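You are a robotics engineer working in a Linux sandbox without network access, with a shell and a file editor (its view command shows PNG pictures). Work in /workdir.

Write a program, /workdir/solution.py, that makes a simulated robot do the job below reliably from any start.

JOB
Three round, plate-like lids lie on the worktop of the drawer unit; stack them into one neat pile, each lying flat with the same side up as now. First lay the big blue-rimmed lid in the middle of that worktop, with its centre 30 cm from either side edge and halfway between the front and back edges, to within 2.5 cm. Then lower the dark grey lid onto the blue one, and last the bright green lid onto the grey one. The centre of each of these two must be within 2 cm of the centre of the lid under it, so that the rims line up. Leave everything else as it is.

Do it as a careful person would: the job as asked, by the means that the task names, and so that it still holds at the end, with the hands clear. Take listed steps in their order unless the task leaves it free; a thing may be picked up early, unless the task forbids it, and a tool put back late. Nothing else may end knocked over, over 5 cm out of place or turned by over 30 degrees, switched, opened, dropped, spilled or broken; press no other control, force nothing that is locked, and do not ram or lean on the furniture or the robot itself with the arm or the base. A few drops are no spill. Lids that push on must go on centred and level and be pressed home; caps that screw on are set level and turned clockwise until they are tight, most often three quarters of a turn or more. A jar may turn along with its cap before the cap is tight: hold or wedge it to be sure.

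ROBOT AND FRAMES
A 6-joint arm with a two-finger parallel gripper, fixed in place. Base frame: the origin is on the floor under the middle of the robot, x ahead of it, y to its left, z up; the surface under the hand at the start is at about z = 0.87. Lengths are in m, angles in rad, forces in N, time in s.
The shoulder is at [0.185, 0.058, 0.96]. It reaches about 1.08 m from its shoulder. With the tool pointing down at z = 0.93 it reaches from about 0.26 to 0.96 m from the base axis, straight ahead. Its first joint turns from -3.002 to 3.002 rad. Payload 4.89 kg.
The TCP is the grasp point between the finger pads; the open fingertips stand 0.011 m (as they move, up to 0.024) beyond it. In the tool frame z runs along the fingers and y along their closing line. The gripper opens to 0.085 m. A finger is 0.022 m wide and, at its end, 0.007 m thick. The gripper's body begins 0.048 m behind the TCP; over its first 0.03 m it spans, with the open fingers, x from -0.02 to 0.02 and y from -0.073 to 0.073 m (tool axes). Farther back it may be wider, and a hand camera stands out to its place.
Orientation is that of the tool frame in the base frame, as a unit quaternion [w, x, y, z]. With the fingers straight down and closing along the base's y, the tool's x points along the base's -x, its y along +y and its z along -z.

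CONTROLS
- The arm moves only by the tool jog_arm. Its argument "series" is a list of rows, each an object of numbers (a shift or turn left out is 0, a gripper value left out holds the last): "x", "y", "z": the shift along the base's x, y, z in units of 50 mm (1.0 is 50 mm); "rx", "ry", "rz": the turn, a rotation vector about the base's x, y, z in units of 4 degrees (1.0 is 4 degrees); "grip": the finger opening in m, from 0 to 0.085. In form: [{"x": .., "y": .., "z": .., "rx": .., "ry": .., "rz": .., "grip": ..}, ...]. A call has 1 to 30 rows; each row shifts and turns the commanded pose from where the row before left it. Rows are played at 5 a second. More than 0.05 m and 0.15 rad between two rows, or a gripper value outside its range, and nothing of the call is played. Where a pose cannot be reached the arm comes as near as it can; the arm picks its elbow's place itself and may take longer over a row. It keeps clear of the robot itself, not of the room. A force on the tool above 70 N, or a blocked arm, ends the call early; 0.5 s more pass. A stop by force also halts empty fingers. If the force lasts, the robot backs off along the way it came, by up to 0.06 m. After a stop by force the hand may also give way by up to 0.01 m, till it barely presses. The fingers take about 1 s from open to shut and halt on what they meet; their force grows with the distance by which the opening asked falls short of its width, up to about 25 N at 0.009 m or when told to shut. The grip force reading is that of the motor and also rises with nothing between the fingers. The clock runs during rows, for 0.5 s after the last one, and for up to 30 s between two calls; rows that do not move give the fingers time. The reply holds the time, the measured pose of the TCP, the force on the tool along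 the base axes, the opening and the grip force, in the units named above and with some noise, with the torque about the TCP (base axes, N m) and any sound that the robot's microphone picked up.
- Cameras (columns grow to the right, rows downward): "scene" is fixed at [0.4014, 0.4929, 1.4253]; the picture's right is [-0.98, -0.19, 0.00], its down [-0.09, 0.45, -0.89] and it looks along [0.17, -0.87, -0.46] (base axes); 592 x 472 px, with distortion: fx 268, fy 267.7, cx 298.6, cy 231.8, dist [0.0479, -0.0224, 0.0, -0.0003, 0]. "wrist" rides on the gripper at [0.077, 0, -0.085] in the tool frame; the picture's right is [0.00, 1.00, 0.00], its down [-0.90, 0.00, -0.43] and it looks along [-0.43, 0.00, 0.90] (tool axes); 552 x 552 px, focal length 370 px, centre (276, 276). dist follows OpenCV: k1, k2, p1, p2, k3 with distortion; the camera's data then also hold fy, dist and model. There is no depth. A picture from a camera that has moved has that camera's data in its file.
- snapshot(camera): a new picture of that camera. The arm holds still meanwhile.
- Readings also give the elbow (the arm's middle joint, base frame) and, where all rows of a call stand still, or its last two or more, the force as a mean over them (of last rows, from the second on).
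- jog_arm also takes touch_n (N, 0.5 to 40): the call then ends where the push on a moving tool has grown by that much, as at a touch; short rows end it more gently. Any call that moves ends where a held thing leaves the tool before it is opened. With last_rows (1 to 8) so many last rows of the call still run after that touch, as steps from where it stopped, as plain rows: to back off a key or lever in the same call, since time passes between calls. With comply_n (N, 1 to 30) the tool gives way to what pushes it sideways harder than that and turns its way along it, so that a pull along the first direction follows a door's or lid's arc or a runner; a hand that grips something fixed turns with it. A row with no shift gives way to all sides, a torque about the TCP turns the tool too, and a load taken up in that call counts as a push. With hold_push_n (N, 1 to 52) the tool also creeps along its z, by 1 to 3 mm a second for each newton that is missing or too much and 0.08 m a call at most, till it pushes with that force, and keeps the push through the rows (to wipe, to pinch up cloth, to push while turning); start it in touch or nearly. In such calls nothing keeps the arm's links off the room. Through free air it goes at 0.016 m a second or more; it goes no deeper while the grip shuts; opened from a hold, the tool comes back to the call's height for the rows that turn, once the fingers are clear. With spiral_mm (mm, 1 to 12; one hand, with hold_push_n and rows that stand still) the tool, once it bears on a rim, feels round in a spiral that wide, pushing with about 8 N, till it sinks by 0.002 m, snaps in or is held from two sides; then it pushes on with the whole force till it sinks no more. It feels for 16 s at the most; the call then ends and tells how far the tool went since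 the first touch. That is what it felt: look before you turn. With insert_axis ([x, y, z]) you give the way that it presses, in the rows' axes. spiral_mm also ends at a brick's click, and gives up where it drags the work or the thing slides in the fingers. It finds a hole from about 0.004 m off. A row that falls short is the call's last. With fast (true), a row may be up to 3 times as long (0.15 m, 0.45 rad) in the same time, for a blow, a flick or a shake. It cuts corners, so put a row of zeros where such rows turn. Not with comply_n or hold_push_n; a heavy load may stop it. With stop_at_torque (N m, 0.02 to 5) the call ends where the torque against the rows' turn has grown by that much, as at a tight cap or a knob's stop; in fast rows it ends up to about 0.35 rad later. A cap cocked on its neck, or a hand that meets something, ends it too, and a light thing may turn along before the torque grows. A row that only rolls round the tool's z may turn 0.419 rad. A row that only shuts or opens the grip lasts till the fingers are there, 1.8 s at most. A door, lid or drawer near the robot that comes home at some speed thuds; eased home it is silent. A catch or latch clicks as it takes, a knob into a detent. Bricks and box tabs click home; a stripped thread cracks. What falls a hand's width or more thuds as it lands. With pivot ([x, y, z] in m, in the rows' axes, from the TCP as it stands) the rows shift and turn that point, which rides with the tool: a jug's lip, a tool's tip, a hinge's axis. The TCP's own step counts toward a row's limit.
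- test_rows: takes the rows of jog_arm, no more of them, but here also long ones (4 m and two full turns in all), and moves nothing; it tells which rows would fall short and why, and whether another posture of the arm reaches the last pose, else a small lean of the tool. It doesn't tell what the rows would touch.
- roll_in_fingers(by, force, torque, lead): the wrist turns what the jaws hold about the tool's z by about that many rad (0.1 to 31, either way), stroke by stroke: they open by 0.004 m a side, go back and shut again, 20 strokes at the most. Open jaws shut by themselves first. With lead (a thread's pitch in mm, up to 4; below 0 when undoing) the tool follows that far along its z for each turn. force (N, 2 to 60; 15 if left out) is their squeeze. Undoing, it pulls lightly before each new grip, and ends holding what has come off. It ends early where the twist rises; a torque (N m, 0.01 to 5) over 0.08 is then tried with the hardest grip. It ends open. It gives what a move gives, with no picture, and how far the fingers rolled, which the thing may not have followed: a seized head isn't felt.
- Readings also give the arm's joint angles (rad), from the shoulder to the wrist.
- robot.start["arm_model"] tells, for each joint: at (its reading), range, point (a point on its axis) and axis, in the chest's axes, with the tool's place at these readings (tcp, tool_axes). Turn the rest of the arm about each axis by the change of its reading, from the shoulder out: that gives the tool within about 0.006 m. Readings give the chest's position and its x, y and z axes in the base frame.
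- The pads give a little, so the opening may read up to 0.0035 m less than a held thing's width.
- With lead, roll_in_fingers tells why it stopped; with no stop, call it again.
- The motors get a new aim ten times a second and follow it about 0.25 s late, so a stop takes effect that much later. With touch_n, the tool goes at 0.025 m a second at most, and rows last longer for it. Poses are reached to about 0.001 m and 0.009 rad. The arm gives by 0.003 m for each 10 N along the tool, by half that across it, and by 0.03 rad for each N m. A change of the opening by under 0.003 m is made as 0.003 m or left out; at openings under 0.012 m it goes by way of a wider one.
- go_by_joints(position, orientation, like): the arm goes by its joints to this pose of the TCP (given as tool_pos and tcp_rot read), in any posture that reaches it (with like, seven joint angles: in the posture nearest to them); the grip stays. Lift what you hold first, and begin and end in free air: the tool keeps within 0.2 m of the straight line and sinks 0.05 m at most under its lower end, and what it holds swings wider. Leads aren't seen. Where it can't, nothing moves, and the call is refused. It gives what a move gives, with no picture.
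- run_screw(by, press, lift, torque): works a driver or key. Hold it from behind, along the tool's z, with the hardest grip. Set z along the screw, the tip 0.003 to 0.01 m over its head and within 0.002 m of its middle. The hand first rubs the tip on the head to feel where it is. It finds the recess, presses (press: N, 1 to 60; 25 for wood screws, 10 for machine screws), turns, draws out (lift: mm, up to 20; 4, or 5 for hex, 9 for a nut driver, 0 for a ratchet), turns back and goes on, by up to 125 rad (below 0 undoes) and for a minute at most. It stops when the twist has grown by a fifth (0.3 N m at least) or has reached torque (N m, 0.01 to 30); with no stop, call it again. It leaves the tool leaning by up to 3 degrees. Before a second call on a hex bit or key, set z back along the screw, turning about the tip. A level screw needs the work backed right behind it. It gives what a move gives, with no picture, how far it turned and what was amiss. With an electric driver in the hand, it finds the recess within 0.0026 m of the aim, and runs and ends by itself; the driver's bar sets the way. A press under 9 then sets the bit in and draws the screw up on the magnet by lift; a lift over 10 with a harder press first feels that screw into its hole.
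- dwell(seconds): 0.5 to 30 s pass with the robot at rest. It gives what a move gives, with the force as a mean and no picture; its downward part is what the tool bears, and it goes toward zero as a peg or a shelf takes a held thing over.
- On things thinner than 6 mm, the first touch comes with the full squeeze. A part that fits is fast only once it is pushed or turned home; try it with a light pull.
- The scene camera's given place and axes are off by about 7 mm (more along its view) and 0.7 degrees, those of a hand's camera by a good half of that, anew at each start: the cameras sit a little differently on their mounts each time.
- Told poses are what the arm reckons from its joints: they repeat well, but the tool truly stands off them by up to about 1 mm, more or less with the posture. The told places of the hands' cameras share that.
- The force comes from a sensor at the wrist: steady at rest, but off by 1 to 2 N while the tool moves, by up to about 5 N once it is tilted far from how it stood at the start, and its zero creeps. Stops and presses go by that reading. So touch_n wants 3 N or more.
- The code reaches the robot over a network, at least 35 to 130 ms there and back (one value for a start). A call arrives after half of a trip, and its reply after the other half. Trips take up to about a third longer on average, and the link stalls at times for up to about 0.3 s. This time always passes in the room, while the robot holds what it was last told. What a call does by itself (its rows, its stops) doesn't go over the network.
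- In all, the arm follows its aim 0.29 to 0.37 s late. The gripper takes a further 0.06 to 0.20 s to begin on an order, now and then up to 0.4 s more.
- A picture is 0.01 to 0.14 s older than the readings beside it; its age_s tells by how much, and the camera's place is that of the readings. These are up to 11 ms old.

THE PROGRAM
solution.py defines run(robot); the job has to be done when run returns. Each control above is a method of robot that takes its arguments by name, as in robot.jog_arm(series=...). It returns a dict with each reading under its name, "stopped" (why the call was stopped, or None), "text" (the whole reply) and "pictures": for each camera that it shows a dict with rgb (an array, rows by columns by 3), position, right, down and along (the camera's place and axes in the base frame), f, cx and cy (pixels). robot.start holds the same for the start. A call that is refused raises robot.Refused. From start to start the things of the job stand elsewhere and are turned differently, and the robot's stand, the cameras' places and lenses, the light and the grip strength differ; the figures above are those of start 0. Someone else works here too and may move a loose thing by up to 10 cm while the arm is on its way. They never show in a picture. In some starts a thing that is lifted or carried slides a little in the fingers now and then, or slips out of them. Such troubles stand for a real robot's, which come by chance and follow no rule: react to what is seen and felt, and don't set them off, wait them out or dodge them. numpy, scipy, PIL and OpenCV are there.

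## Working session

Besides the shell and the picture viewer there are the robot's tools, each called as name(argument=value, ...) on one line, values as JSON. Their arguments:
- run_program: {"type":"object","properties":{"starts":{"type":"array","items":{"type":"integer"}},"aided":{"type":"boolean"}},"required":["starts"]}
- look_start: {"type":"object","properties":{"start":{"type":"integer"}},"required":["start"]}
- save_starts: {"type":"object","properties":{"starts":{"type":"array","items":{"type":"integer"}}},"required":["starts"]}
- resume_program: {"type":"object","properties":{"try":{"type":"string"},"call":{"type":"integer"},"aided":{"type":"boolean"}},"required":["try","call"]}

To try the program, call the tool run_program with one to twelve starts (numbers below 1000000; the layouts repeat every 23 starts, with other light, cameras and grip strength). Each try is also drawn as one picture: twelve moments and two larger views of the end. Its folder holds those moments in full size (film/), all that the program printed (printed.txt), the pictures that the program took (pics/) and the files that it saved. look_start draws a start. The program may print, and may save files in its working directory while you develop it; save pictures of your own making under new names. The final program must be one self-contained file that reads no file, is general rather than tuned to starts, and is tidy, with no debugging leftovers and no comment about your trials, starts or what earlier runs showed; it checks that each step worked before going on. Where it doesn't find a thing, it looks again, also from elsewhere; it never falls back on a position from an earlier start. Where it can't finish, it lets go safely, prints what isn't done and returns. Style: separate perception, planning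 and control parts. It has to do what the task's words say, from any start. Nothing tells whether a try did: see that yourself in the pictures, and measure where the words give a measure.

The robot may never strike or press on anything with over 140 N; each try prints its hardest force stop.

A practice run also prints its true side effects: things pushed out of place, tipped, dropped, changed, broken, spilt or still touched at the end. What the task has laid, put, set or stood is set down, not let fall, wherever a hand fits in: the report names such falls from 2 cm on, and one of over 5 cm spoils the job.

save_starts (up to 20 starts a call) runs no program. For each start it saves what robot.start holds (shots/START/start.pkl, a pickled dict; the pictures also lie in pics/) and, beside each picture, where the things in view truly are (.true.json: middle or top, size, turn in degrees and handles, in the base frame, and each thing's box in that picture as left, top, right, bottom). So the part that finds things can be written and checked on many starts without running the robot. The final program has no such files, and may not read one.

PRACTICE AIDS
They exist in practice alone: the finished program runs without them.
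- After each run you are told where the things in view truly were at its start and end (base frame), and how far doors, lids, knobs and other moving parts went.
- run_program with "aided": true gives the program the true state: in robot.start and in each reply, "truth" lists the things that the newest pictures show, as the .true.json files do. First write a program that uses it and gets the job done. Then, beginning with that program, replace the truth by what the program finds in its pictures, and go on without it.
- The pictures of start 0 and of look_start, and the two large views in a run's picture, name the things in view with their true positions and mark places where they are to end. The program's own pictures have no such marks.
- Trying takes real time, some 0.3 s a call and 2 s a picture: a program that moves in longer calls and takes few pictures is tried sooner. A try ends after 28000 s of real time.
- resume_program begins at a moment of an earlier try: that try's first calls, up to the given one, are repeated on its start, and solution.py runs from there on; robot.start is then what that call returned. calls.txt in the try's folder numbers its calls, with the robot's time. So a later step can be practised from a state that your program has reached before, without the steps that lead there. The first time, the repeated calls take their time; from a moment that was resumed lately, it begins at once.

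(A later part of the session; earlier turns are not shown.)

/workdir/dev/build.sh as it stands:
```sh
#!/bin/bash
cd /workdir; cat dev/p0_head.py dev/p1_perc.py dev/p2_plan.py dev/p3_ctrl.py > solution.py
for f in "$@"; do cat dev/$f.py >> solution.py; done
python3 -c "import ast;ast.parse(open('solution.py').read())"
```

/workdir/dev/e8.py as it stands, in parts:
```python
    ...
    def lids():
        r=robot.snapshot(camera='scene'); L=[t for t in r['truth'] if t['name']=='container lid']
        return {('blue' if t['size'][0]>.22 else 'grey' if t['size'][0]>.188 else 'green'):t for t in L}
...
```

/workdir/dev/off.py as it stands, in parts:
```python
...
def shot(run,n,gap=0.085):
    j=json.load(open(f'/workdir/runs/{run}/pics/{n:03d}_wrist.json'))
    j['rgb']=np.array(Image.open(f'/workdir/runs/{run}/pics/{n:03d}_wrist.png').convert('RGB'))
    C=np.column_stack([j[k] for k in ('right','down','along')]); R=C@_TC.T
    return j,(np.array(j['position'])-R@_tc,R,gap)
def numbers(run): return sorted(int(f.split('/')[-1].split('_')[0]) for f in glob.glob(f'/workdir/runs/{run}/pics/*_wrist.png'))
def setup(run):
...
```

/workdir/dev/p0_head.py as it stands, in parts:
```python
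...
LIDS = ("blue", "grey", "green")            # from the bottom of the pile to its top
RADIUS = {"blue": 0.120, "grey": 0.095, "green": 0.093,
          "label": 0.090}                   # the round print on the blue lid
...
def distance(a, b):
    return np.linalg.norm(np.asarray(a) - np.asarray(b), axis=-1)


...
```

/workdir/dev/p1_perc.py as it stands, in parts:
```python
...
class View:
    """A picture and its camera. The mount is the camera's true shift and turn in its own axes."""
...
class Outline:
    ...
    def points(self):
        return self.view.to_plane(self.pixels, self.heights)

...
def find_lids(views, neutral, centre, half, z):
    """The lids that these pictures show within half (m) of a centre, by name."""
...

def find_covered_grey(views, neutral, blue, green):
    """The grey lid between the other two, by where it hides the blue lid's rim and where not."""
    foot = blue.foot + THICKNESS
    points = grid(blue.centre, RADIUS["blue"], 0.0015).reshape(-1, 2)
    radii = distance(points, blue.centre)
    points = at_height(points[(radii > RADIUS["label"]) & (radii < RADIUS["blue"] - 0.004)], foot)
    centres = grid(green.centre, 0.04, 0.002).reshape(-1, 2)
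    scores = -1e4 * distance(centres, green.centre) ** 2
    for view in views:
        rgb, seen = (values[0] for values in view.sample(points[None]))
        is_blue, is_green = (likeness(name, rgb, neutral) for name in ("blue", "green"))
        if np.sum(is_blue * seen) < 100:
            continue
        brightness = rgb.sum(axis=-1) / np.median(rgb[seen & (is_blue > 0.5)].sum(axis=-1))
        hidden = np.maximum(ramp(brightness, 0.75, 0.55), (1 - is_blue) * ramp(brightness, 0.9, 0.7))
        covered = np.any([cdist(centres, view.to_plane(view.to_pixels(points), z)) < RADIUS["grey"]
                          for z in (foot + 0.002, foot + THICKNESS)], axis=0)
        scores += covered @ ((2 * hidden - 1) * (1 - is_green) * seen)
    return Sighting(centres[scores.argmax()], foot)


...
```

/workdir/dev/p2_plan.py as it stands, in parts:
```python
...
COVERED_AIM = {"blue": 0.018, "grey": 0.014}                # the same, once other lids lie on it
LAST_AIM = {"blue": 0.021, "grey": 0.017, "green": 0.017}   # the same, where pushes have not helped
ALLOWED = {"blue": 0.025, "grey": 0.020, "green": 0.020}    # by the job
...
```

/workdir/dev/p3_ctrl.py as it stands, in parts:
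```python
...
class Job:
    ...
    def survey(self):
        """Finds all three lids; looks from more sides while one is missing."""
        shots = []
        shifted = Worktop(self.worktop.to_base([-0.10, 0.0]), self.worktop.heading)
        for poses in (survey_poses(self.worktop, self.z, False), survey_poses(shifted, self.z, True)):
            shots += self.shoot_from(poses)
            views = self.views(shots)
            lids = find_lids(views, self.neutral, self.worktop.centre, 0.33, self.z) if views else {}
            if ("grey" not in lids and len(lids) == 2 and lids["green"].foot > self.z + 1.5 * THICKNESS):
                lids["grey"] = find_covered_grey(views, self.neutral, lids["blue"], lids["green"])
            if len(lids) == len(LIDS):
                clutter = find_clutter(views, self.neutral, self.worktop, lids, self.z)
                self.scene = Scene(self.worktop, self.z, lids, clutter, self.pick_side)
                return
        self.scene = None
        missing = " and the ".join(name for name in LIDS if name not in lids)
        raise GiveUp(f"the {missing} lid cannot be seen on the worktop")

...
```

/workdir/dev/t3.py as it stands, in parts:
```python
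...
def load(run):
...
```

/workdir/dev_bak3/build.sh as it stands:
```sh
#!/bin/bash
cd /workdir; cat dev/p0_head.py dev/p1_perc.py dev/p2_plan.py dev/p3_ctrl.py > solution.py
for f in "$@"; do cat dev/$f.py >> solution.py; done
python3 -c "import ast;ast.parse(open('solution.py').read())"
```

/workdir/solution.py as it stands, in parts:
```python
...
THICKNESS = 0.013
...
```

```bash
cd /workdir && cat > dev/t6.py <<'E'
import re,glob,numpy as np,sys
np.set_printoptions(precision=1,suppress=True,linewidth=200)
E=[]
for f in sorted(p for a in sys.argv[1:] for p in glob.glob(f'runs/{a}*/log.txt')):
    for l in open(f):
        if 'survey' not in l: continue
        m=re.findall(r'(blue|grey|green)\[\s*(\S+)\s+(\S+?)\s*\]L(\d)s(\S+)',l); est={n:(np.array([float(x),float(y)]),int(L),float(s)) for n,x,y,L,s in m}
        T=sorted([eval(t) for t in re.findall(r'(\[[^\]]*,[^\]]*\])t',l)],key=lambda c:c[2])
        if len(T)<3 or T[2][2]<.9 or est['green'][1]!=2: continue
        T=np.array(T)[:,:2]; e=np.array([est[n][0] for n in ('blue','grey','green')])
        dt,de=np.diff(T,axis=0)*1e3,np.diff(e,axis=0)*1e3
        E.append((de-dt).ravel())
        print(f[5:17],'grey share',est['grey'][2],'true',dt.ravel(),np.linalg.norm(dt,axis=1),'est',np.linalg.norm(de,axis=1),'abs err',((e-T)*1e3).ravel())
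print(np.mean(E,axis=0),np.std(E,axis=0),np.abs(E).max(axis=0))
E
python3 dev/t6.py 018 019 020 021 028
```

```text
018_start11/ grey share 0.0 true [-4. -4. -9. -7.] [ 5.7 11.4] est [ 6.4 10. ] abs err [ 0.  0. -1.  0.  0.  1.]
018_start12/ grey share 0.37 true [ 0. -2.  4.  6.] [2.  7.2] est [1.4 5.1] abs err [2. 2. 3. 3. 0. 2.]
018_start13/ grey share 0.0 true [ 0. -1. -4. -3.] [1. 5.] est [2.  4.5] abs err [-1.  0. -1. -1. -1.  0.]
018_start21/ grey share 0.0 true [ 2.  1.  0. -1.] [2.2 1. ] est [2. 2.] abs err [ 1.  1.  1.  0. -1.  1.]
018_start4/l grey share 0.0 true [ 1.  1. -1. -2.] [1.4 2.2] est [1.  2.8] abs err [-1.  1. -2.  1. -3.  1.]
018_start7/l grey share 0.46 true [ 1.  1. 13. 18.] [ 1.4 22.2] est [ 3.2 20.2] abs err [0. 1. 2. 1. 0. 0.]
018_start7/l grey share 0.4 true [-5. -6.  8.  8.] [ 7.8 11.3] est [5.4 8.6] abs err [0. 0. 3. 1. 0. 0.]
019_start11/ grey share 0.0 true [ -4.  -5. -10.  -8.] [ 6.4 12.8] est [ 7.8 11.7] abs err [ 0.  1. -1.  0. -1.  2.]
019_start12/ grey share 0.0 true [-2. -3.  0.  0.] [3.6 0. ] est [2.2 2. ] abs err [1. 0. 2. 1. 0. 1.]
019_start7/l grey share 0.38 true [6. 2. 4. 2.] [6.3 4.5] est [6.7 3.6] abs err [1. 0. 1. 1. 0. 1.]
020_start0/l grey share 0.0 true [ -1.  -1. -12.  -8.] [ 1.4 14.4] est [ 2.2 13.4] abs err [ 0.  0.  0. -1.  0.  1.]
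020_start3/l grey share 0.0 true [ 0. -1. -8. -7.] [ 1.  10.6] est [ 2.8 10. ] abs err [ 1.  0. -1. -1. -1.  0.]
021_start5/l grey share 0.36 true [4. 1. 3. 1.] [4.1 3.2] est [6.3 1.4] abs err [ 1. -1.  3.  0.  1.  0.]
021_start6/l grey share 0.43 true [ 6.  1. 12. 11.] [ 6.1 16.3] est [ 7.3 14.9] abs err [ 0.  0.  1.  1. -1.  1.]
021_start6/l grey share 0.4 true [ 0. -6.  9.  9.] [ 6.  12.7] est [5.8 8.9] abs err [ 0.  0.  3.  1. -2.  0.]
028_start0/l grey share 0.46 true [ 3.  0. 15. 11.] [ 3.  18.6] est [ 4.1 16.3] abs err [2. 0. 3. 1. 0. 1.]
028_start0/l grey share 0.42 true [-1. -6.  8.  9.] [ 6.1 12. ] est [4.  9.4] abs err [2. 0. 3. 2. 0. 1.]
028_start11/ grey share 0.0 true [4. 3. 2. 1.] [5.  2.2] est [5.8 0. ] abs err [-1.  2.  0.  2. -2.  1.]
028_start16/ grey share 0.0 true [ -3.  -3. -21.   4.] [ 4.2 21.4] est [ 6.4 20.4] abs err [ 0. -2. -2. -3. -1. -3.]
028_start16/ grey share 0.0 true [  7.  -7. -12.   3.] [ 9.9 12.4] est [ 8.5 12.2] abs err [ 1. -2.  0. -1.  0. -2.]
028_start3/l grey share 0.34 true [4. 2. 3. 1.] [4.5 3.2] est [6.7 1. ] abs err [ 1.  0.  3.  1.  0. -1.]
028_start8/l grey share 0.39 true [6. 1. 4. 1.] [6.1 4.1] est [6.3 3.2] abs err [ 0. -1.  0.  0. -1.  0.]
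[ 0.5  0.3 -1.5 -0. ] [1.4 0.9 1.5 1. ] [3. 2. 5. 2.]
```

```bash
cd /workdir && cat > dev/t7.py <<'E'
exec(open('/workdir/dev/off.py').read())
from multiprocessing import Pool
B={100:(.415,-.27),101:(.495,-.22),102:(.374,-.22),103:(.443,-.27),104:(.436,-.22),105:(.48,-.27),106:(.537,-.27),107:(.494,-.27),108:(.46,-.27),109:(.476,-.27),110:(.419,-.27),111:(.486,-.27)}
END={100:[(.597,-.431),(.598,-.43),(.597,-.43)],101:[(.602,-.378),(.595,-.383),(.6,-.38)],102:[(.553,-.376),(.548,-.386),(.553,-.375)],103:[(.614,-.426),(.612,-.428),(.616,-.426)],104:[(.551,-.382),(.546,-.386),(.558,-.384)],105:[(.606,-.425),(.61,-.422),(.614,-.42)],106:[(.653,-.427),(.653,-.428),(.652,-.428)],107:[(.599,-.426),(.603,-.424),(.614,-.414)],108:[(.653,-.428),(.649,-.431),(.653,-.428)],109:[(.6,-.427),(.601,-.426),(.606,-.422)],110:[(.602,-.428),(.599,-.433),(.608,-.424)],111:[(.653,-.423),(.656,-.421),(.66,-.418)]}
import pickle,os
def one(k):
    run=f'029_start{k}'; f=f'/workdir/runs/{run}/job.pkl'; ns=[n for n in numbers(run) if n>0]
    if not os.path.exists(f):
        job=setup(run); pickle.dump((job.mount,job.neutral,job.worktop.centre),open(f,'wb'))
    mount,neutral,c=pickle.load(open(f,'rb'))
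    V=lambda ns:[View(p,mount,h) for p,h in (shot(run,n) for n in ns)]
    out=f'{k}'
    if 'first' in sys.argv:
        L=find_lids(V(ns[5:8]),neutral,c,.33,.87); b=np.array(B[k])
        out+=' moved '+str([int(1e3*distance(L[n].centre,b+o)) for n,o in zip(LIDS,[(0,0),(-.03,-.34),(.29,.05)])])
    vs=V(ns[-3:]); L=find_lids(vs,neutral,c,.33,.871); T=dict(zip(LIDS,np.array(END[k])))
    cov=find_covered_grey(vs,neutral,L['blue'],L['green'])
    out+=' '+' '.join(f"{n} {((l.centre-T[n])*1e3).round(1)} s{l.share:.2f}" for n,l in L.items())+f" cov {((cov.centre-T['grey'])*1e3).round(1)}"
    if 'grey' in L: out+=' radial '+str([(len(o.angles),round(1e3*float(np.median(distance(o.points(),T['grey'])-RADIUS['grey'])),1)) for o in L['grey'].outlines if len(o.angles)])
    return out
for o in Pool(4).map(one,list(B)): print(o)
E
nproc; time python3 dev/t7.py first
```

```text
2multiprocessing.pool.RemoteTraceback: 
"""
Traceback (most recent call last):
  File "/workdir/dev/t7.py", line 15, in one
    out+=' moved '+str([int(1e3*distance(L[n].centre,b+o)) for n,o in zip(LIDS,[(0,0),(-.03,-.34),(.29,.05)])])
                                         ~^^^
KeyError: 'green'
"""

The above exception was the direct cause of the following exception:

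Traceback (most recent call last):
  File "/workdir/dev/t7.py", line 21, in <module>
    for o in Pool(4).map(one,list(B)): print(o)
             ~~~~~~~~~~~^^^^^^^^^^^^^
KeyError: 'green'

real	2m50.853s
user	4m52.367s
sys	0m32.484s
```

```bash
cd /workdir && sed -i 's/ns\[5:8\]/ns[4:8]/; s/Pool(4)/Pool(2)/' dev/t7.py && export OMP_NUM_THREADS=1 OPENBLAS_NUM_THREADS=1 && time python3 dev/t7.py first
```

```text
100 moved [1, 3, 1] blue [ 0.  -1.3] s1.00 green [-0.9 -1.5] s1.00 cov [0.1 0.5]
101 moved [0, 3, 3] blue [-0.6 -0.7] s1.00 grey [3.2 0.1] s0.38 green [-1.7 -0.4] s1.00 cov [1.3 0.6] radial [(32, -2.9), (36, -2.7)]
102 moved [2, 3, 2] blue [-1.2  0.6] s1.00 grey [0.6 2.2] s0.39 green [-2.8  0.3] s1.00 cov [-1.8  1.3] radial [(26, -0.4), (45, -2.5), (23, 1.1)]
103 moved [0, 3, 1] blue [-0.2 -1. ] s0.87 grey [3.  0.4] s0.35 green [-2.3 -0.2] s1.00 cov [-0.3 -0.2] radial [(29, -3.1), (35, -2.7)]
104 moved [3, 1, 6] blue [1.1 2.1] s0.79 grey [3.9 3.5] s0.43 green [-0.3  2.5] s1.00 cov [1.7 2.5] radial [(42, -3.8), (45, -4.5), (12, -0.6)]
105 moved [3, 1, 5] blue [0.2 1.6] s0.79 grey [1.4 1.9] s0.37 green [-1.2  1.4] s1.00 cov [-1.2  1.4] radial [(32, -1.0), (35, -1.9), (2, 1.7)]
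106 moved [2, 1, 4] blue [-0.9  1.4] s1.00 green [-2.9  1.1] s1.00 cov [-1.9  1.1]
107 moved [3, 2, 5] blue [0.3 1.2] s0.74 grey [2.1 1.9] s0.43 green [-1.3  1.7] s1.00 cov [-0.3  1.7] radial [(35, -2.0), (47, -3.7), (32, 0.2)]
108 moved [1, 2, 2] blue [-0.6  0.1] s1.00 grey [2.4 1.9] s0.35 green [-1.4  1.3] s1.00 cov [0.6 0.3] radial [(29, -0.9), (35, -3.1)]
109 moved [0, 2, 1] blue [-0.8 -0.7] s0.84 grey [1.5 0. ] s0.38 green [-1.9 -0.6] s1.00 cov [-0.9 -0.6] radial [(28, -1.8), (37, -1.3), (1, 0.6)]
110 moved [1, 1, 4] blue [0.6 0.4] s0.82 grey [2.7 1.9] s0.40 green [-0.3  0.7] s1.00 cov [0.7 1.7] radial [(33, -2.3), (43, -3.8), (29, -1.7)]
111 moved [1, 1, 3] blue [1.  1.1] s0.80 grey [2.6 1.4] s0.36 green [0.2 1.5] s1.00 cov [0.2 0.5] radial [(34, -2.7), (36, -2.9), (4, 0.0)]
real	0m9.179s
user	0m16.073s
sys	0m1.179s
```

```bash
cd /workdir && python3 - <<'E'
p='dev/p1_perc.py'; s=open(p).read()
s=s.replace('''def find_covered_grey(views, neutral, blue, green):
''','''def grey_is_covered(lids, z):
    """Whether the green lid tops the pile and leaves little or nothing of the grey one to see."""
    if "blue" not in lids or "green" not in lids or lids["green"].foot < z + 1.5 * THICKNESS:
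        return False
    return "grey" not in lids or distance(lids["grey"].centre, lids["green"].centre) < 0.025


def find_covered_grey(views, neutral, blue, green):
''')
open(p,'w').write(s)
p='dev/p3_ctrl.py'; s=open(p).read()
s=s.replace('''            if ("grey" not in lids and len(lids) == 2 and lids["green"].foot > self.z + 1.5 * THICKNESS):
''','''            if grey_is_covered(lids, self.z):
''')
open(p,'w').write(s)
p='dev/p2_plan.py'; s=open(p).read()
s=s.replace('LAST_AIM = {"blue": 0.021, "grey": 0.017, "green": 0.017}','LAST_AIM = {"blue": 0.021, "grey": 0.016, "green": 0.016}')
open(p,'w').write(s)
E
dev/build.sh; python3 - <<'E'
import ast,re
src=open('/workdir/solution.py').read(); t=ast.parse(src)
names=set()
for n in ast.walk(t):
    if isinstance(n,(ast.FunctionDef,ast.ClassDef)): names.add(n.name)
    if isinstance(n,(ast.Import,ast.ImportFrom)): names|={a.asname or a.name for a in n.names}
for n in t.body:
    if isinstance(n,ast.Assign): names|={x.id for x in n.targets}
print([n for n in names if len(re.findall(r'\b'+n+r'\b',src))<2]); print(max(map(len,src.splitlines())),len(src.splitlines()))
print([ (i+1,len(l)) for i,l in enumerate(src.splitlines()) if len(l)>112])
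E
sed -n '/^# Planning/,/^class SlideMap/p' solution.py | head -60
```

```text
[]
116 1214
[(231, 113), (385, 114), (786, 113), (815, 115), (1048, 116)]
# Planning
# ======================================================================================

# The side grasp. The hand comes in from the right of straight ahead, which keeps the arm's
# wrist links above the hand and clear of the worktop.
SIDE_HEADING = np.radians(35)
RELEASE_PITCH = np.radians(46)
PICK_SIDES = (0.05, 0.0, -0.05, -0.10)      # places for the grasp, left of the front edge's middle
BITE = 0.026                # how far the fingertips reach over the lid
MAX_BITE = 0.035            # any deeper, and the lid's skirt can catch behind the lower pad
EDGE_ROOM = 0.012           # between the lower finger and the worktop's edge
FINGER_WIDTH = 0.022
DROOP = np.radians(2.5)     # of a lid that is held well
KNUCKLE = (0.069, 0.065)    # the hand's lowest point when level: behind and under the TCP
CARRY_CLEARANCE = 0.025     # of a carried lid's far edge over what it is to lie on
RELEASE_DRAG = {"blue": 0.006, "grey": 0.002, "green": 0.002}    # by the finger as it leaves
RELEASE_GAP = 0.036
WORK_GAP = 0.05
PULL_GAP = 0.03
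OPEN_GAP = 0.085
PULL_POINT = 0.06           # from a lid's centre: pressed there, it does not drag the lid under it

AIM = {"blue": 0.012, "grey": 0.010, "green": 0.014}        # larger errors are corrected
COVERED_AIM = {"blue": 0.018, "grey": 0.014}                # the same, once other lids lie on it
LAST_AIM = {"blue": 0.021, "grey": 0.016, "green": 0.016}   # the same, where pushes have not helped
ALLOWED = {"blue": 0.025, "grey": 0.020, "green": 0.020}    # by the job
SEATED = {"grey": 0.045, "green": 0.030}                    # a lid farther off is laid anew
MAX_PUSHES = 3              # and so is one that this many pushes have not brought to its place
HAND_ROOM = 0.07            # the least that the lowered hand stays inside the worktop's edges
SUPPORT = 0.045             # the least that a sliding lid's centre stays inside an edge
MAP_CELL = 0.005


@dataclass
class Scene:
    worktop: Worktop
    z: float
    lids: dict
    clutter: np.ndarray
    pick_side: float

    def goal(self, name):
        level = LIDS.index(name)
        return self.lids[LIDS[level - 1]].centre if level else self.worktop.centre

    def error(self, name):
        return distance(self.lids[name].centre, self.goal(name))

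    def is_seated(self, name):
        return self.error(name) < SEATED[name]

    def later(self, name):
        return LIDS[LIDS.index(name) + 1:]

    def covers(self, name):
        """The lids that lie on this one."""
        return [other for other in self.later(name)
                if overlap(name, self.lids[name].centre, other, self.lids[other].centre)]

    def under(self, name):
```

run_program(starts=[112,113,114,115,116,117,118,119,120,121,122,1234])

```text
start 112: the program ran to its end; ended at 342 s after 215 calls; force stops 0; side effects: none; picture: runs/030_start112/film.png
truly, at the start (base frame, m): container lid middle [0.464, -0.27, 0.876], turned 90.0 degrees; supply unit worktop top [0.648, -0.43, 0.87], turned -90.0 degrees; container lid middle [0.434, -0.61, 0.876], turned 90.0 degrees; container lid middle [0.754, -0.22, 0.876], turned 90.0 degrees; top supply unit drawer middle [0.582, -0.43, 0.744], slid to 0.0 (shut 0.0, open 0.445)
truly, at the end (base frame, m): container lid middle [0.642, -0.436, 0.876], turned 91.0 degrees; supply unit worktop top [0.648, -0.43, 0.87], turned -90.0 degrees; container lid middle [0.642, -0.434, 0.889], turned 91.0 degrees; container lid middle [0.644, -0.43, 0.902], turned 91.0 degrees; top supply unit drawer middle [0.582, -0.43, 0.744], slid to 0.0 (shut 0.0, open 0.445); empty roll core middle [0.844, -0.69, 0.898], turned 90.0 degrees
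truly, parts that move: top supply unit drawer slides from 0 (shut) to 445 (open) mm: 0 at the start, 0 to 0 on the way, 0 at the end; second supply unit drawer slides from 0 (shut) to 445 (open) mm: 0 at the start, 0 to 0 on the way, 0 at the end; cardboard box left flap turns from -90 (shut) to 60 (open) degrees: 7 at the start, 7 to 7 on the way, 7 at the end; third supply unit drawer slides from 0 (shut) to 445 (open) mm: 0 at the start, 0 to 0 on the way, 0 at the end
slide the grey lid
slide the blue lid
lay the blue lid
slide the grey lid
lay the grey lid
slide the green lid
lay the green lid
the blue lid is in place, 9 mm from its aim
the grey lid is in place, 3 mm from its aim
the green lid is in place, 2 mm from its aim

start 113: the program ran to its end; ended at 325 s after 208 calls; force stops 0; side effects: none; picture: runs/030_start113/film.png
truly, at the start (base frame, m): container lid middle [0.41, -0.197, 0.876], turned 90.0 degrees; supply unit worktop top [0.548, -0.38, 0.87], turned -90.0 degrees; container lid middle [0.38, -0.537, 0.876], turned 90.0 degrees; container lid middle [0.7, -0.147, 0.876], turned 90.0 degrees
truly, at the end (base frame, m): container lid middle [0.554, -0.378, 0.876], turned 90.0 degrees; supply unit worktop top [0.548, -0.38, 0.87], turned -90.0 degrees; container lid middle [0.556, -0.377, 0.889], turned 90.0 degrees; container lid middle [0.561, -0.374, 0.902], turned 90.0 degrees; top supply unit drawer middle [0.482, -0.38, 0.744], slid to 0.0 (shut 0.0, open 0.445); empty roll core middle [0.79, -0.617, 0.898], turned 90.0 degrees
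truly, parts that move: top supply unit drawer slides from 0 (shut) to 445 (open) mm: 0 at the start, 0 to 0 on the way, 0 at the end; second supply unit drawer slides from 0 (shut) to 445 (open) mm: 0 at the start, 0 to 0 on the way, 0 at the end; third supply unit drawer slides from 0 (shut) to 445 (open) mm: 0 at the start, 0 to 0 on the way, 0 at the end
slide the grey lid
slide the blue lid
lay the blue lid
slide the grey lid
lay the grey lid
slide the green lid
lay the green lid
the blue lid is in place, 6 mm from its aim
the grey lid is in place, 2 mm from its aim
the green lid is in place, 6 mm from its aim

start 114: the program ran to its end; ended at 307 s after 204 calls; force stops 0; side effects: none; picture: runs/030_start114/film.png
truly, at the start (base frame, m): container lid middle [0.492, -0.27, 0.876], turned 90.0 degrees; supply unit worktop top [0.648, -0.43, 0.87], turned -90.0 degrees; container lid middle [0.462, -0.61, 0.876], turned 90.0 degrees; container lid middle [0.782, -0.22, 0.876], turned 90.0 degrees
truly, at the end (base frame, m): container lid middle [0.653, -0.427, 0.876], turned 91.0 degrees; supply unit worktop top [0.648, -0.43, 0.87], turned -90.0 degrees; container lid middle [0.655, -0.427, 0.889], turned 91.0 degrees; container lid middle [0.656, -0.427, 0.902], turned 90.0 degrees; top supply unit drawer middle [0.582, -0.43, 0.744], slid to 0.0 (shut 0.0, open 0.445); empty roll core middle [0.872, -0.69, 0.898], turned 90.0 degrees
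truly, parts that move: top supply unit drawer slides from 0 (shut) to 445 (open) mm: 0 at the start, 0 to 0 on the way, 0 at the end; second supply unit drawer slides from 0 (shut) to 445 (open) mm: 0 at the start, 0 to 0 on the way, 0 at the end; cardboard box left flap turns from -90 (shut) to 60 (open) degrees: 7 at the start, 7 to 7 on the way, 7 at the end; third supply unit drawer slides from 0 (shut) to 445 (open) mm: 0 at the start, 0 to 0 on the way, 0 at the end
slide the grey lid
slide the blue lid
lay the blue lid
slide the grey lid
lay the grey lid
slide the green lid
lay the green lid
the blue lid is in place, 5 mm from its aim
the grey lid is in place, 2 mm from its aim
the green lid is in place, 0 mm from its aim

start 115: the program ran to its end; ended at 291 s after 202 calls; force stops 0; side effects: none; picture: runs/030_start115/film.png
truly, at the start (base frame, m): container lid middle [0.483, -0.27, 0.876], turned 90.0 degrees; supply unit worktop top [0.598, -0.43, 0.87], turned -90.0 degrees; container lid middle [0.453, -0.61, 0.876], turned 90.0 degrees; container lid middle [0.773, -0.22, 0.876], turned 90.0 degrees
truly, at the end (base frame, m): container lid middle [0.601, -0.428, 0.876], turned 90.0 degrees; supply unit worktop top [0.598, -0.43, 0.87], turned -90.0 degrees; container lid middle [0.6, -0.427, 0.889], turned 92.0 degrees; container lid middle [0.602, -0.422, 0.902], turned 92.0 degrees; empty roll core middle [0.863, -0.69, 0.898], turned 90.0 degrees
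truly, parts that move: top supply unit drawer slides from 0 (shut) to 445 (open) mm: 0 at the start, 0 to 0 on the way, 0 at the end; second supply unit drawer slides from 0 (shut) to 445 (open) mm: 0 at the start, 0 to 0 on the way, 0 at the end
slide the grey lid
slide the blue lid
lay the blue lid
slide the grey lid
lay the grey lid
slide the green lid
lay the green lid
the blue lid is in place, 3 mm from its aim
the grey lid is in place, 3 mm from its aim
the green lid is in place, 4 mm from its aim

start 116: the program ran to its end; ended at 313 s after 221 calls; force stops 0; side effects: none; picture: runs/030_start116/film.png
truly, at the start (base frame, m): container lid middle [0.49, -0.27, 0.876], turned 90.0 degrees; supply unit worktop top [0.598, -0.43, 0.87], turned -90.0 degrees; container lid middle [0.46, -0.61, 0.876], turned 90.0 degrees; container lid middle [0.78, -0.22, 0.876], turned 90.0 degrees
truly, at the end (base frame, m): container lid middle [0.599, -0.431, 0.876], turned 90.0 degrees; supply unit worktop top [0.598, -0.43, 0.87], turned -90.0 degrees; container lid middle [0.603, -0.43, 0.889], turned 91.0 degrees; container lid middle [0.608, -0.427, 0.902], turned 90.0 degrees; empty roll core middle [0.87, -0.69, 0.898], turned 90.0 degrees
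truly, parts that move: top supply unit drawer slides from 0 (shut) to 445 (open) mm: 0 at the start, 0 to 0 on the way, 0 at the end; second supply unit drawer slides from 0 (shut) to 445 (open) mm: 0 at the start, 0 to 0 on the way, 0 at the end
slide the grey lid
slide the blue lid
lay the blue lid
slide the blue lid
slide the grey lid
lay the grey lid
slide the green lid
lay the green lid
the blue lid is in place, 2 mm from its aim
the grey lid is in place, 5 mm from its aim
the green lid is in place, 6 mm from its aim

start 117: the program ran to its end; ended at 303 s after 204 calls; force stops 0; side effects: none; picture: runs/030_start117/film.png
truly, at the start (base frame, m): container lid middle [0.445, -0.27, 0.876], turned 90.0 degrees; supply unit worktop top [0.548, -0.43, 0.87], turned -90.0 degrees; container lid middle [0.415, -0.61, 0.876], turned 90.0 degrees; container lid middle [0.735, -0.22, 0.876], turned 90.0 degrees
truly, at the end (base frame, m): container lid middle [0.547, -0.429, 0.876], turned 90.0 degrees; supply unit worktop top [0.548, -0.43, 0.87], turned -90.0 degrees; container lid middle [0.546, -0.431, 0.889], turned 91.0 degrees; container lid middle [0.546, -0.433, 0.902], turned 90.0 degrees; top supply unit drawer middle [0.482, -0.43, 0.744], slid to 0.0 (shut 0.0, open 0.445); empty roll core middle [0.825, -0.69, 0.898], turned 90.0 degrees
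truly, parts that move: top supply unit drawer slides from 0 (shut) to 445 (open) mm: 0 at the start, 0 to 0 on the way, 0 at the end; second supply unit drawer slides from 0 (shut) to 445 (open) mm: 0 at the start, 0 to 0 on the way, 0 at the end; third supply unit drawer slides from 0 (shut) to 445 (open) mm: 0 at the start, 0 to 0 on the way, 0 at the end
slide the grey lid
slide the blue lid
lay the blue lid
slide the grey lid
lay the grey lid
slide the green lid
lay the green lid
the blue lid is in place, 2 mm from its aim
the grey lid is in place, 1 mm from its aim
the green lid is in place, 3 mm from its aim

start 118: the program ran to its end; ended at 290 s after 202 calls; force stops 0; side effects: none; picture: runs/030_start118/film.png
truly, at the start (base frame, m): container lid middle [0.406, -0.27, 0.876], turned 90.0 degrees; supply unit worktop top [0.598, -0.43, 0.87], turned -90.0 degrees; container lid middle [0.376, -0.61, 0.876], turned 90.0 degrees; container lid middle [0.696, -0.22, 0.876], turned 90.0 degrees; top supply unit drawer middle [0.532, -0.43, 0.744], slid to 0.0 (shut 0.0, open 0.445)
truly, at the end (base frame, m): container lid middle [0.604, -0.426, 0.876], turned 90.0 degrees; supply unit worktop top [0.598, -0.43, 0.87], turned -90.0 degrees; container lid middle [0.604, -0.424, 0.889], turned 91.0 degrees; container lid middle [0.609, -0.421, 0.902], turned 91.0 degrees; top supply unit drawer middle [0.532, -0.43, 0.744], slid to 0.0 (shut 0.0, open 0.445); empty roll core middle [0.786, -0.69, 0.898], turned 90.0 degrees
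truly, parts that move: top supply unit drawer slides from 0 (shut) to 445 (open) mm: 0 at the start, 0 to 0 on the way, 0 at the end; second supply unit drawer slides from 0 (shut) to 445 (open) mm: 0 at the start, 0 to 0 on the way, 0 at the end; cardboard box left flap turns from -90 (shut) to 60 (open) degrees: 7 at the start, 7 to 7 on the way, 7 at the end; third supply unit drawer slides from 0 (shut) to 445 (open) mm: 0 at the start, 0 to 0 on the way, 0 at the end
slide the grey lid
slide the blue lid
lay the blue lid
slide the grey lid
lay the grey lid
slide the green lid
lay the green lid
the blue lid is in place, 7 mm from its aim
the grey lid is in place, 2 mm from its aim
the green lid is in place, 6 mm from its aim

start 119: the program ran to its end; ended at 300 s after 202 calls; force stops 0; side effects: none; picture: runs/030_start119/film.png
truly, at the start (base frame, m): container lid middle [0.495, -0.27, 0.876], turned 90.0 degrees; supply unit worktop top [0.598, -0.43, 0.87], turned -90.0 degrees; container lid middle [0.465, -0.61, 0.876], turned 90.0 degrees; container lid middle [0.785, -0.22, 0.876], turned 90.0 degrees; top supply unit drawer middle [0.532, -0.43, 0.744], slid to 0.0 (shut 0.0, open 0.445)
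truly, at the end (base frame, m): container lid middle [0.6, -0.431, 0.876], turned 90.0 degrees; supply unit worktop top [0.598, -0.43, 0.87], turned -90.0 degrees; container lid middle [0.601, -0.429, 0.889], turned 90.0 degrees; container lid middle [0.606, -0.426, 0.902], turned 90.0 degrees; top supply unit drawer middle [0.532, -0.43, 0.744], slid to 0.0 (shut 0.0, open 0.445); empty roll core middle [0.875, -0.69, 0.898], turned 90.0 degrees
truly, parts that move: top supply unit drawer slides from 0 (shut) to 445 (open) mm: 0 at the start, 0 to 0 on the way, 0 at the end; cardboard box left flap turns from -90 (shut) to 60 (open) degrees: 7 at the start, 7 to 7 on the way, 7 at the end; second supply unit drawer slides from 0 (shut) to 445 (open) mm: 0 at the start, 0 to 0 on the way, 0 at the end; third supply unit drawer slides from 0 (shut) to 445 (open) mm: 0 at the start, 0 to 0 on the way, 0 at the end
slide the grey lid
slide the blue lid
lay the blue lid
slide the grey lid
lay the grey lid
slide the green lid
lay the green lid
the blue lid is in place, 2 mm from its aim
the grey lid is in place, 1 mm from its aim
the green lid is in place, 6 mm from its aim

start 120: the program ran to its end; ended at 369 s after 236 calls; force stops 0; side effects: none; picture: runs/030_start120/film.png
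truly, at the start (base frame, m): container lid middle [0.491, -0.27, 0.876], turned 90.0 degrees; supply unit worktop top [0.598, -0.43, 0.87], turned -90.0 degrees; container lid middle [0.461, -0.61, 0.876], turned 90.0 degrees; container lid middle [0.781, -0.22, 0.876], turned 90.0 degrees; top supply unit drawer middle [0.532, -0.43, 0.744], slid to 0.0 (shut 0.0, open 0.445)
truly, at the end (base frame, m): container lid middle [0.598, -0.431, 0.876], turned 90.0 degrees; supply unit worktop top [0.598, -0.43, 0.87], turned -90.0 degrees; container lid middle [0.602, -0.429, 0.889], turned 90.0 degrees; container lid middle [0.607, -0.425, 0.902], turned 90.0 degrees; empty roll core middle [0.871, -0.69, 0.898], turned 90.0 degrees
truly, parts that move: top supply unit drawer slides from 0 (shut) to 445 (open) mm: 0 at the start, 0 to 0 on the way, 0 at the end; second supply unit drawer slides from 0 (shut) to 445 (open) mm: 0 at the start, 0 to 0 on the way, 0 at the end
slide the grey lid
slide the blue lid
lay the blue lid
slide the blue lid
slide the grey lid
lay the grey lid
slide the green lid
lay the green lid
the blue lid is in place, 1 mm from its aim
the grey lid is in place, 5 mm from its aim
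the green lid is in place, 4 mm from its aim

start 121: the program ran to its end; ended at 299 s after 202 calls; force stops 0; side effects: none; picture: runs/030_start121/film.png
truly, at the start (base frame, m): container lid middle [0.42, -0.22, 0.876], turned 90.0 degrees; supply unit worktop top [0.598, -0.38, 0.87], turned -90.0 degrees; container lid middle [0.39, -0.56, 0.876], turned 90.0 degrees; container lid middle [0.71, -0.17, 0.876], turned 90.0 degrees
truly, at the end (base frame, m): container lid middle [0.591, -0.385, 0.876], turned 90.0 degrees; supply unit worktop top [0.598, -0.38, 0.87], turned -90.0 degrees; container lid middle [0.593, -0.382, 0.889], turned 92.0 degrees; container lid middle [0.594, -0.381, 0.902], turned 90.0 degrees; top supply unit drawer middle [0.532, -0.38, 0.744], slid to 0.0 (shut 0.0, open 0.445); empty roll core middle [0.8, -0.64, 0.898], turned 90.0 degrees
truly, parts that move: top supply unit drawer slides from 0 (shut) to 445 (open) mm: 0 at the start, 0 to 0 on the way, 0 at the end; second supply unit drawer slides from 0 (shut) to 445 (open) mm: 0 at the start, 0 to 0 on the way, 0 at the end; cardboard box left flap turns from -90 (shut) to 60 (open) degrees: 7 at the start, 7 to 7 on the way, 7 at the end; third supply unit drawer slides from 0 (shut) to 445 (open) mm: 0 at the start, 0 to 0 on the way, 0 at the end
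slide the grey lid
slide the blue lid
lay the blue lid
slide the grey lid
lay the grey lid
slide the green lid
lay the green lid
the blue lid is in place, 9 mm from its aim
the grey lid is in place, 4 mm from its aim
the green lid is in place, 0 mm from its aim

start 122: the program ran to its end; ended at 308 s after 203 calls; force stops 0; side effects: none; picture: runs/030_start122/film.png
truly, at the start (base frame, m): container lid middle [0.534, -0.27, 0.876], turned 90.0 degrees; supply unit worktop top [0.648, -0.43, 0.87], turned -90.0 degrees; container lid middle [0.504, -0.61, 0.876], turned 90.0 degrees; container lid middle [0.824, -0.22, 0.876], turned 90.0 degrees; top supply unit drawer middle [0.582, -0.43, 0.744], slid to 0.0 (shut 0.0, open 0.445)
truly, at the end (base frame, m): container lid middle [0.646, -0.429, 0.876], turned 91.0 degrees; supply unit worktop top [0.648, -0.43, 0.87], turned -90.0 degrees; container lid middle [0.647, -0.429, 0.889], turned 90.0 degrees; container lid middle [0.646, -0.43, 0.902], turned 90.0 degrees; top supply unit drawer middle [0.582, -0.43, 0.744], slid to 0.0 (shut 0.0, open 0.445); empty roll core middle [0.914, -0.69, 0.898], turned 90.0 degrees
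truly, parts that move: top supply unit drawer slides from 0 (shut) to 445 (open) mm: 0 at the start, 0 to 0 on the way, 0 at the end; second supply unit drawer slides from 0 (shut) to 445 (open) mm: 0 at the start, 0 to 0 on the way, 0 at the end
slide the grey lid
slide the blue lid
lay the blue lid
slide the grey lid
lay the grey lid
slide the green lid
lay the green lid
the blue lid is in place, 2 mm from its aim
the grey lid is in place, 1 mm from its aim
the green lid is in place, 3 mm from its aim

start 1234: the program ran to its end; ended at 328 s after 220 calls; force stops 0; side effects: none; picture: runs/030_start1234/film.png
truly, at the start (base frame, m): container lid middle [0.494, -0.27, 0.876], turned 90.0 degrees; supply unit worktop top [0.598, -0.43, 0.87], turned -90.0 degrees; container lid middle [0.464, -0.61, 0.876], turned 90.0 degrees; container lid middle [0.784, -0.22, 0.876], turned 90.0 degrees; top supply unit drawer middle [0.532, -0.43, 0.744], slid to 0.0 (shut 0.0, open 0.445)
truly, at the end (base frame, m): container lid middle [0.602, -0.426, 0.876], turned 90.0 degrees; supply unit worktop top [0.598, -0.43, 0.87], turned -90.0 degrees; container lid middle [0.599, -0.433, 0.889], turned 91.0 degrees; container lid middle [0.603, -0.422, 0.902], turned 92.0 degrees; top supply unit drawer middle [0.532, -0.43, 0.744], slid to 0.0 (shut 0.0, open 0.445); empty roll core middle [0.874, -0.69, 0.898], turned 90.0 degrees
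truly, parts that move: top supply unit drawer slides from 0 (shut) to 445 (open) mm: 0 at the start, 0 to 0 on the way, 0 at the end; cardboard box left flap turns from -90 (shut) to 60 (open) degrees: 7 at the start, 7 to 7 on the way, 7 at the end; second supply unit drawer slides from 0 (shut) to 445 (open) mm: 0 at the start, 0 to 0 on the way, 0 at the end; third supply unit drawer slides from 0 (shut) to 445 (open) mm: 0 at the start, 0 to 0 on the way, 0 at the end
slide the grey lid
slide the blue lid
lay the blue lid
slide the grey lid
lay the grey lid
slide the green lid
lay the green lid
push the green lid
the blue lid is in place, 5 mm from its aim
the grey lid is in place, 7 mm from its aim
the green lid is in place, 11 mm from its aim
```

save_starts(starts=[2001,2002,2003,2004,2005,2006,2007,2008,2009,2010,2011,2012,2013,2014,2015,2016,2017,2018,2019,2020])

```text
shots/2001: start.pkl, pics/000_scene.true.json, pics/000_wrist.true.json
shots/2002: start.pkl, pics/000_scene.true.json, pics/000_wrist.true.json
shots/2003: start.pkl, pics/000_scene.true.json, pics/000_wrist.true.json
shots/2004: start.pkl, pics/000_scene.true.json, pics/000_wrist.true.json
shots/2005: start.pkl, pics/000_scene.true.json, pics/000_wrist.true.json
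shots/2006: start.pkl, pics/000_scene.true.json, pics/000_wrist.true.json
shots/2007: start.pkl, pics/000_scene.true.json, pics/000_wrist.true.json
shots/2008: start.pkl, pics/000_scene.true.json, pics/000_wrist.true.json
shots/2009: start.pkl, pics/000_scene.true.json, pics/000_wrist.true.json
shots/2010: start.pkl, pics/000_scene.true.json, pics/000_wrist.true.json
shots/2011: start.pkl, pics/000_scene.true.json, pics/000_wrist.true.json
shots/2012: start.pkl, pics/000_scene.true.json, pics/000_wrist.true.json
shots/2013: start.pkl, pics/000_scene.true.json, pics/000_wrist.true.json
shots/2014: start.pkl, pics/000_scene.true.json, pics/000_wrist.true.json
shots/2015: start.pkl, pics/000_scene.true.json, pics/000_wrist.true.json
shots/2016: start.pkl, pics/000_scene.true.json, pics/000_wrist.true.json
shots/2017: start.pkl, pics/000_scene.true.json, pics/000_wrist.true.json
shots/2018: start.pkl, pics/000_scene.true.json, pics/000_wrist.true.json
shots/2019: start.pkl, pics/000_scene.true.json, pics/000_wrist.true.json
shots/2020: start.pkl, pics/000_scene.true.json, pics/000_wrist.true.json
```

save_starts(starts=[2021,2022,2023,2024,2025,2026,2027,2028,2029,2030,2031,2032,2033,2034,2035,2036,2037,2038,2039,2040])

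```text
shots/2021: start.pkl, pics/000_scene.true.json, pics/000_wrist.true.json
shots/2022: start.pkl, pics/000_scene.true.json, pics/000_wrist.true.json
shots/2023: start.pkl, pics/000_scene.true.json, pics/000_wrist.true.json
shots/2024: start.pkl, pics/000_scene.true.json, pics/000_wrist.true.json
shots/2025: start.pkl, pics/000_scene.true.json, pics/000_wrist.true.json
shots/2026: start.pkl, pics/000_scene.true.json, pics/000_wrist.true.json
shots/2027: start.pkl, pics/000_scene.true.json, pics/000_wrist.true.json
shots/2028: start.pkl, pics/000_scene.true.json, pics/000_wrist.true.json
shots/2029: start.pkl, pics/000_scene.true.json, pics/000_wrist.true.json
shots/2030: start.pkl, pics/000_scene.true.json, pics/000_wrist.true.json
shots/2031: start.pkl, pics/000_scene.true.json, pics/000_wrist.true.json
shots/2032: start.pkl, pics/000_scene.true.json, pics/000_wrist.true.json
shots/2033: start.pkl, pics/000_scene.true.json, pics/000_wrist.true.json
shots/2034: start.pkl, pics/000_scene.true.json, pics/000_wrist.true.json
shots/2035: start.pkl, pics/000_scene.true.json, pics/000_wrist.true.json
shots/2036: start.pkl, pics/000_scene.true.json, pics/000_wrist.true.json
shots/2037: start.pkl, pics/000_scene.true.json, pics/000_wrist.true.json
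shots/2038: start.pkl, pics/000_scene.true.json, pics/000_wrist.true.json
shots/2039: start.pkl, pics/000_scene.true.json, pics/000_wrist.true.json
shots/2040: start.pkl, pics/000_scene.true.json, pics/000_wrist.true.json
```

```bash
cd /workdir && cp solution.py solution_030.py; ls shots | wc -l
```

```text
63
```

```bash
cd /workdir && cat > dev/t8.py <<'E'
import glob,numpy as np,cv2,re
from PIL import Image
def stats(f):
    a=np.array(Image.open(f).convert('RGB'),np.float32); p=a[:330].reshape(-1,3)+1
    sh=np.median(p/p.sum(1,keepdims=True),axis=0)*3; g=a.mean(-1)
    hp=g-cv2.GaussianBlur(g,(0,0),1.2); c=(a[...,0]-a[...,2]); cn=np.median(abs(c-cv2.GaussianBlur(c,(0,0),1.5))[:330])
    return [np.median(g[:330]),sh[0]-sh[2],sh[1]-(sh[0]+sh[2])/2,cn,np.percentile(abs(hp),99.8)/np.median(g[:330])]
new={int(f.split('/')[1]):stats(f) for f in glob.glob('shots/2???/pics/000_wrist.png')}
old=np.array([stats(f) for f in glob.glob('runs/0[23][09]_start1*/pics/000_wrist.png')])
K=list(new); A=np.array([new[k] for k in K])
for j,n in enumerate(['bright','red-blue','green','chroma noise','sharp']):
    o=A[:,j].argsort(); print(n,'tried %.3f..%.3f'%(old[:,j].min(),old[:,j].max()),'low',[(K[i],round(float(A[i,j]),3)) for i in o[:3]],'high',[(K[i],round(float(A[i,j]),3)) for i in o[-3:]])
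E
python3 dev/t8.py
```

```text
bright tried 77.000..134.333 low [(2028, 66.333), (2009, 80.667), (2024, 82.333)] high [(2013, 130.333), (2003, 133.333), (2006, 133.667)]
red-blue tried -0.186..0.088 low [(2033, -0.218), (2014, -0.172), (2031, -0.127)] high [(2012, 0.044), (2032, 0.046), (2005, 0.108)]
green tried 0.003..0.067 low [(2033, -0.002), (2013, 0.01), (2027, 0.028)] high [(2025, 0.061), (2012, 0.062), (2017, 0.073)]
chroma noise tried 0.381..1.005 low [(2029, 0.418), (2017, 0.421), (2031, 0.424)] high [(2034, 0.887), (2009, 0.902), (2005, 0.909)]
sharp tried 0.144..0.865 low [(2013, 0.149), (2022, 0.181), (2005, 0.199)] high [(2015, 0.661), (2032, 0.734), (2028, 1.061)]
```

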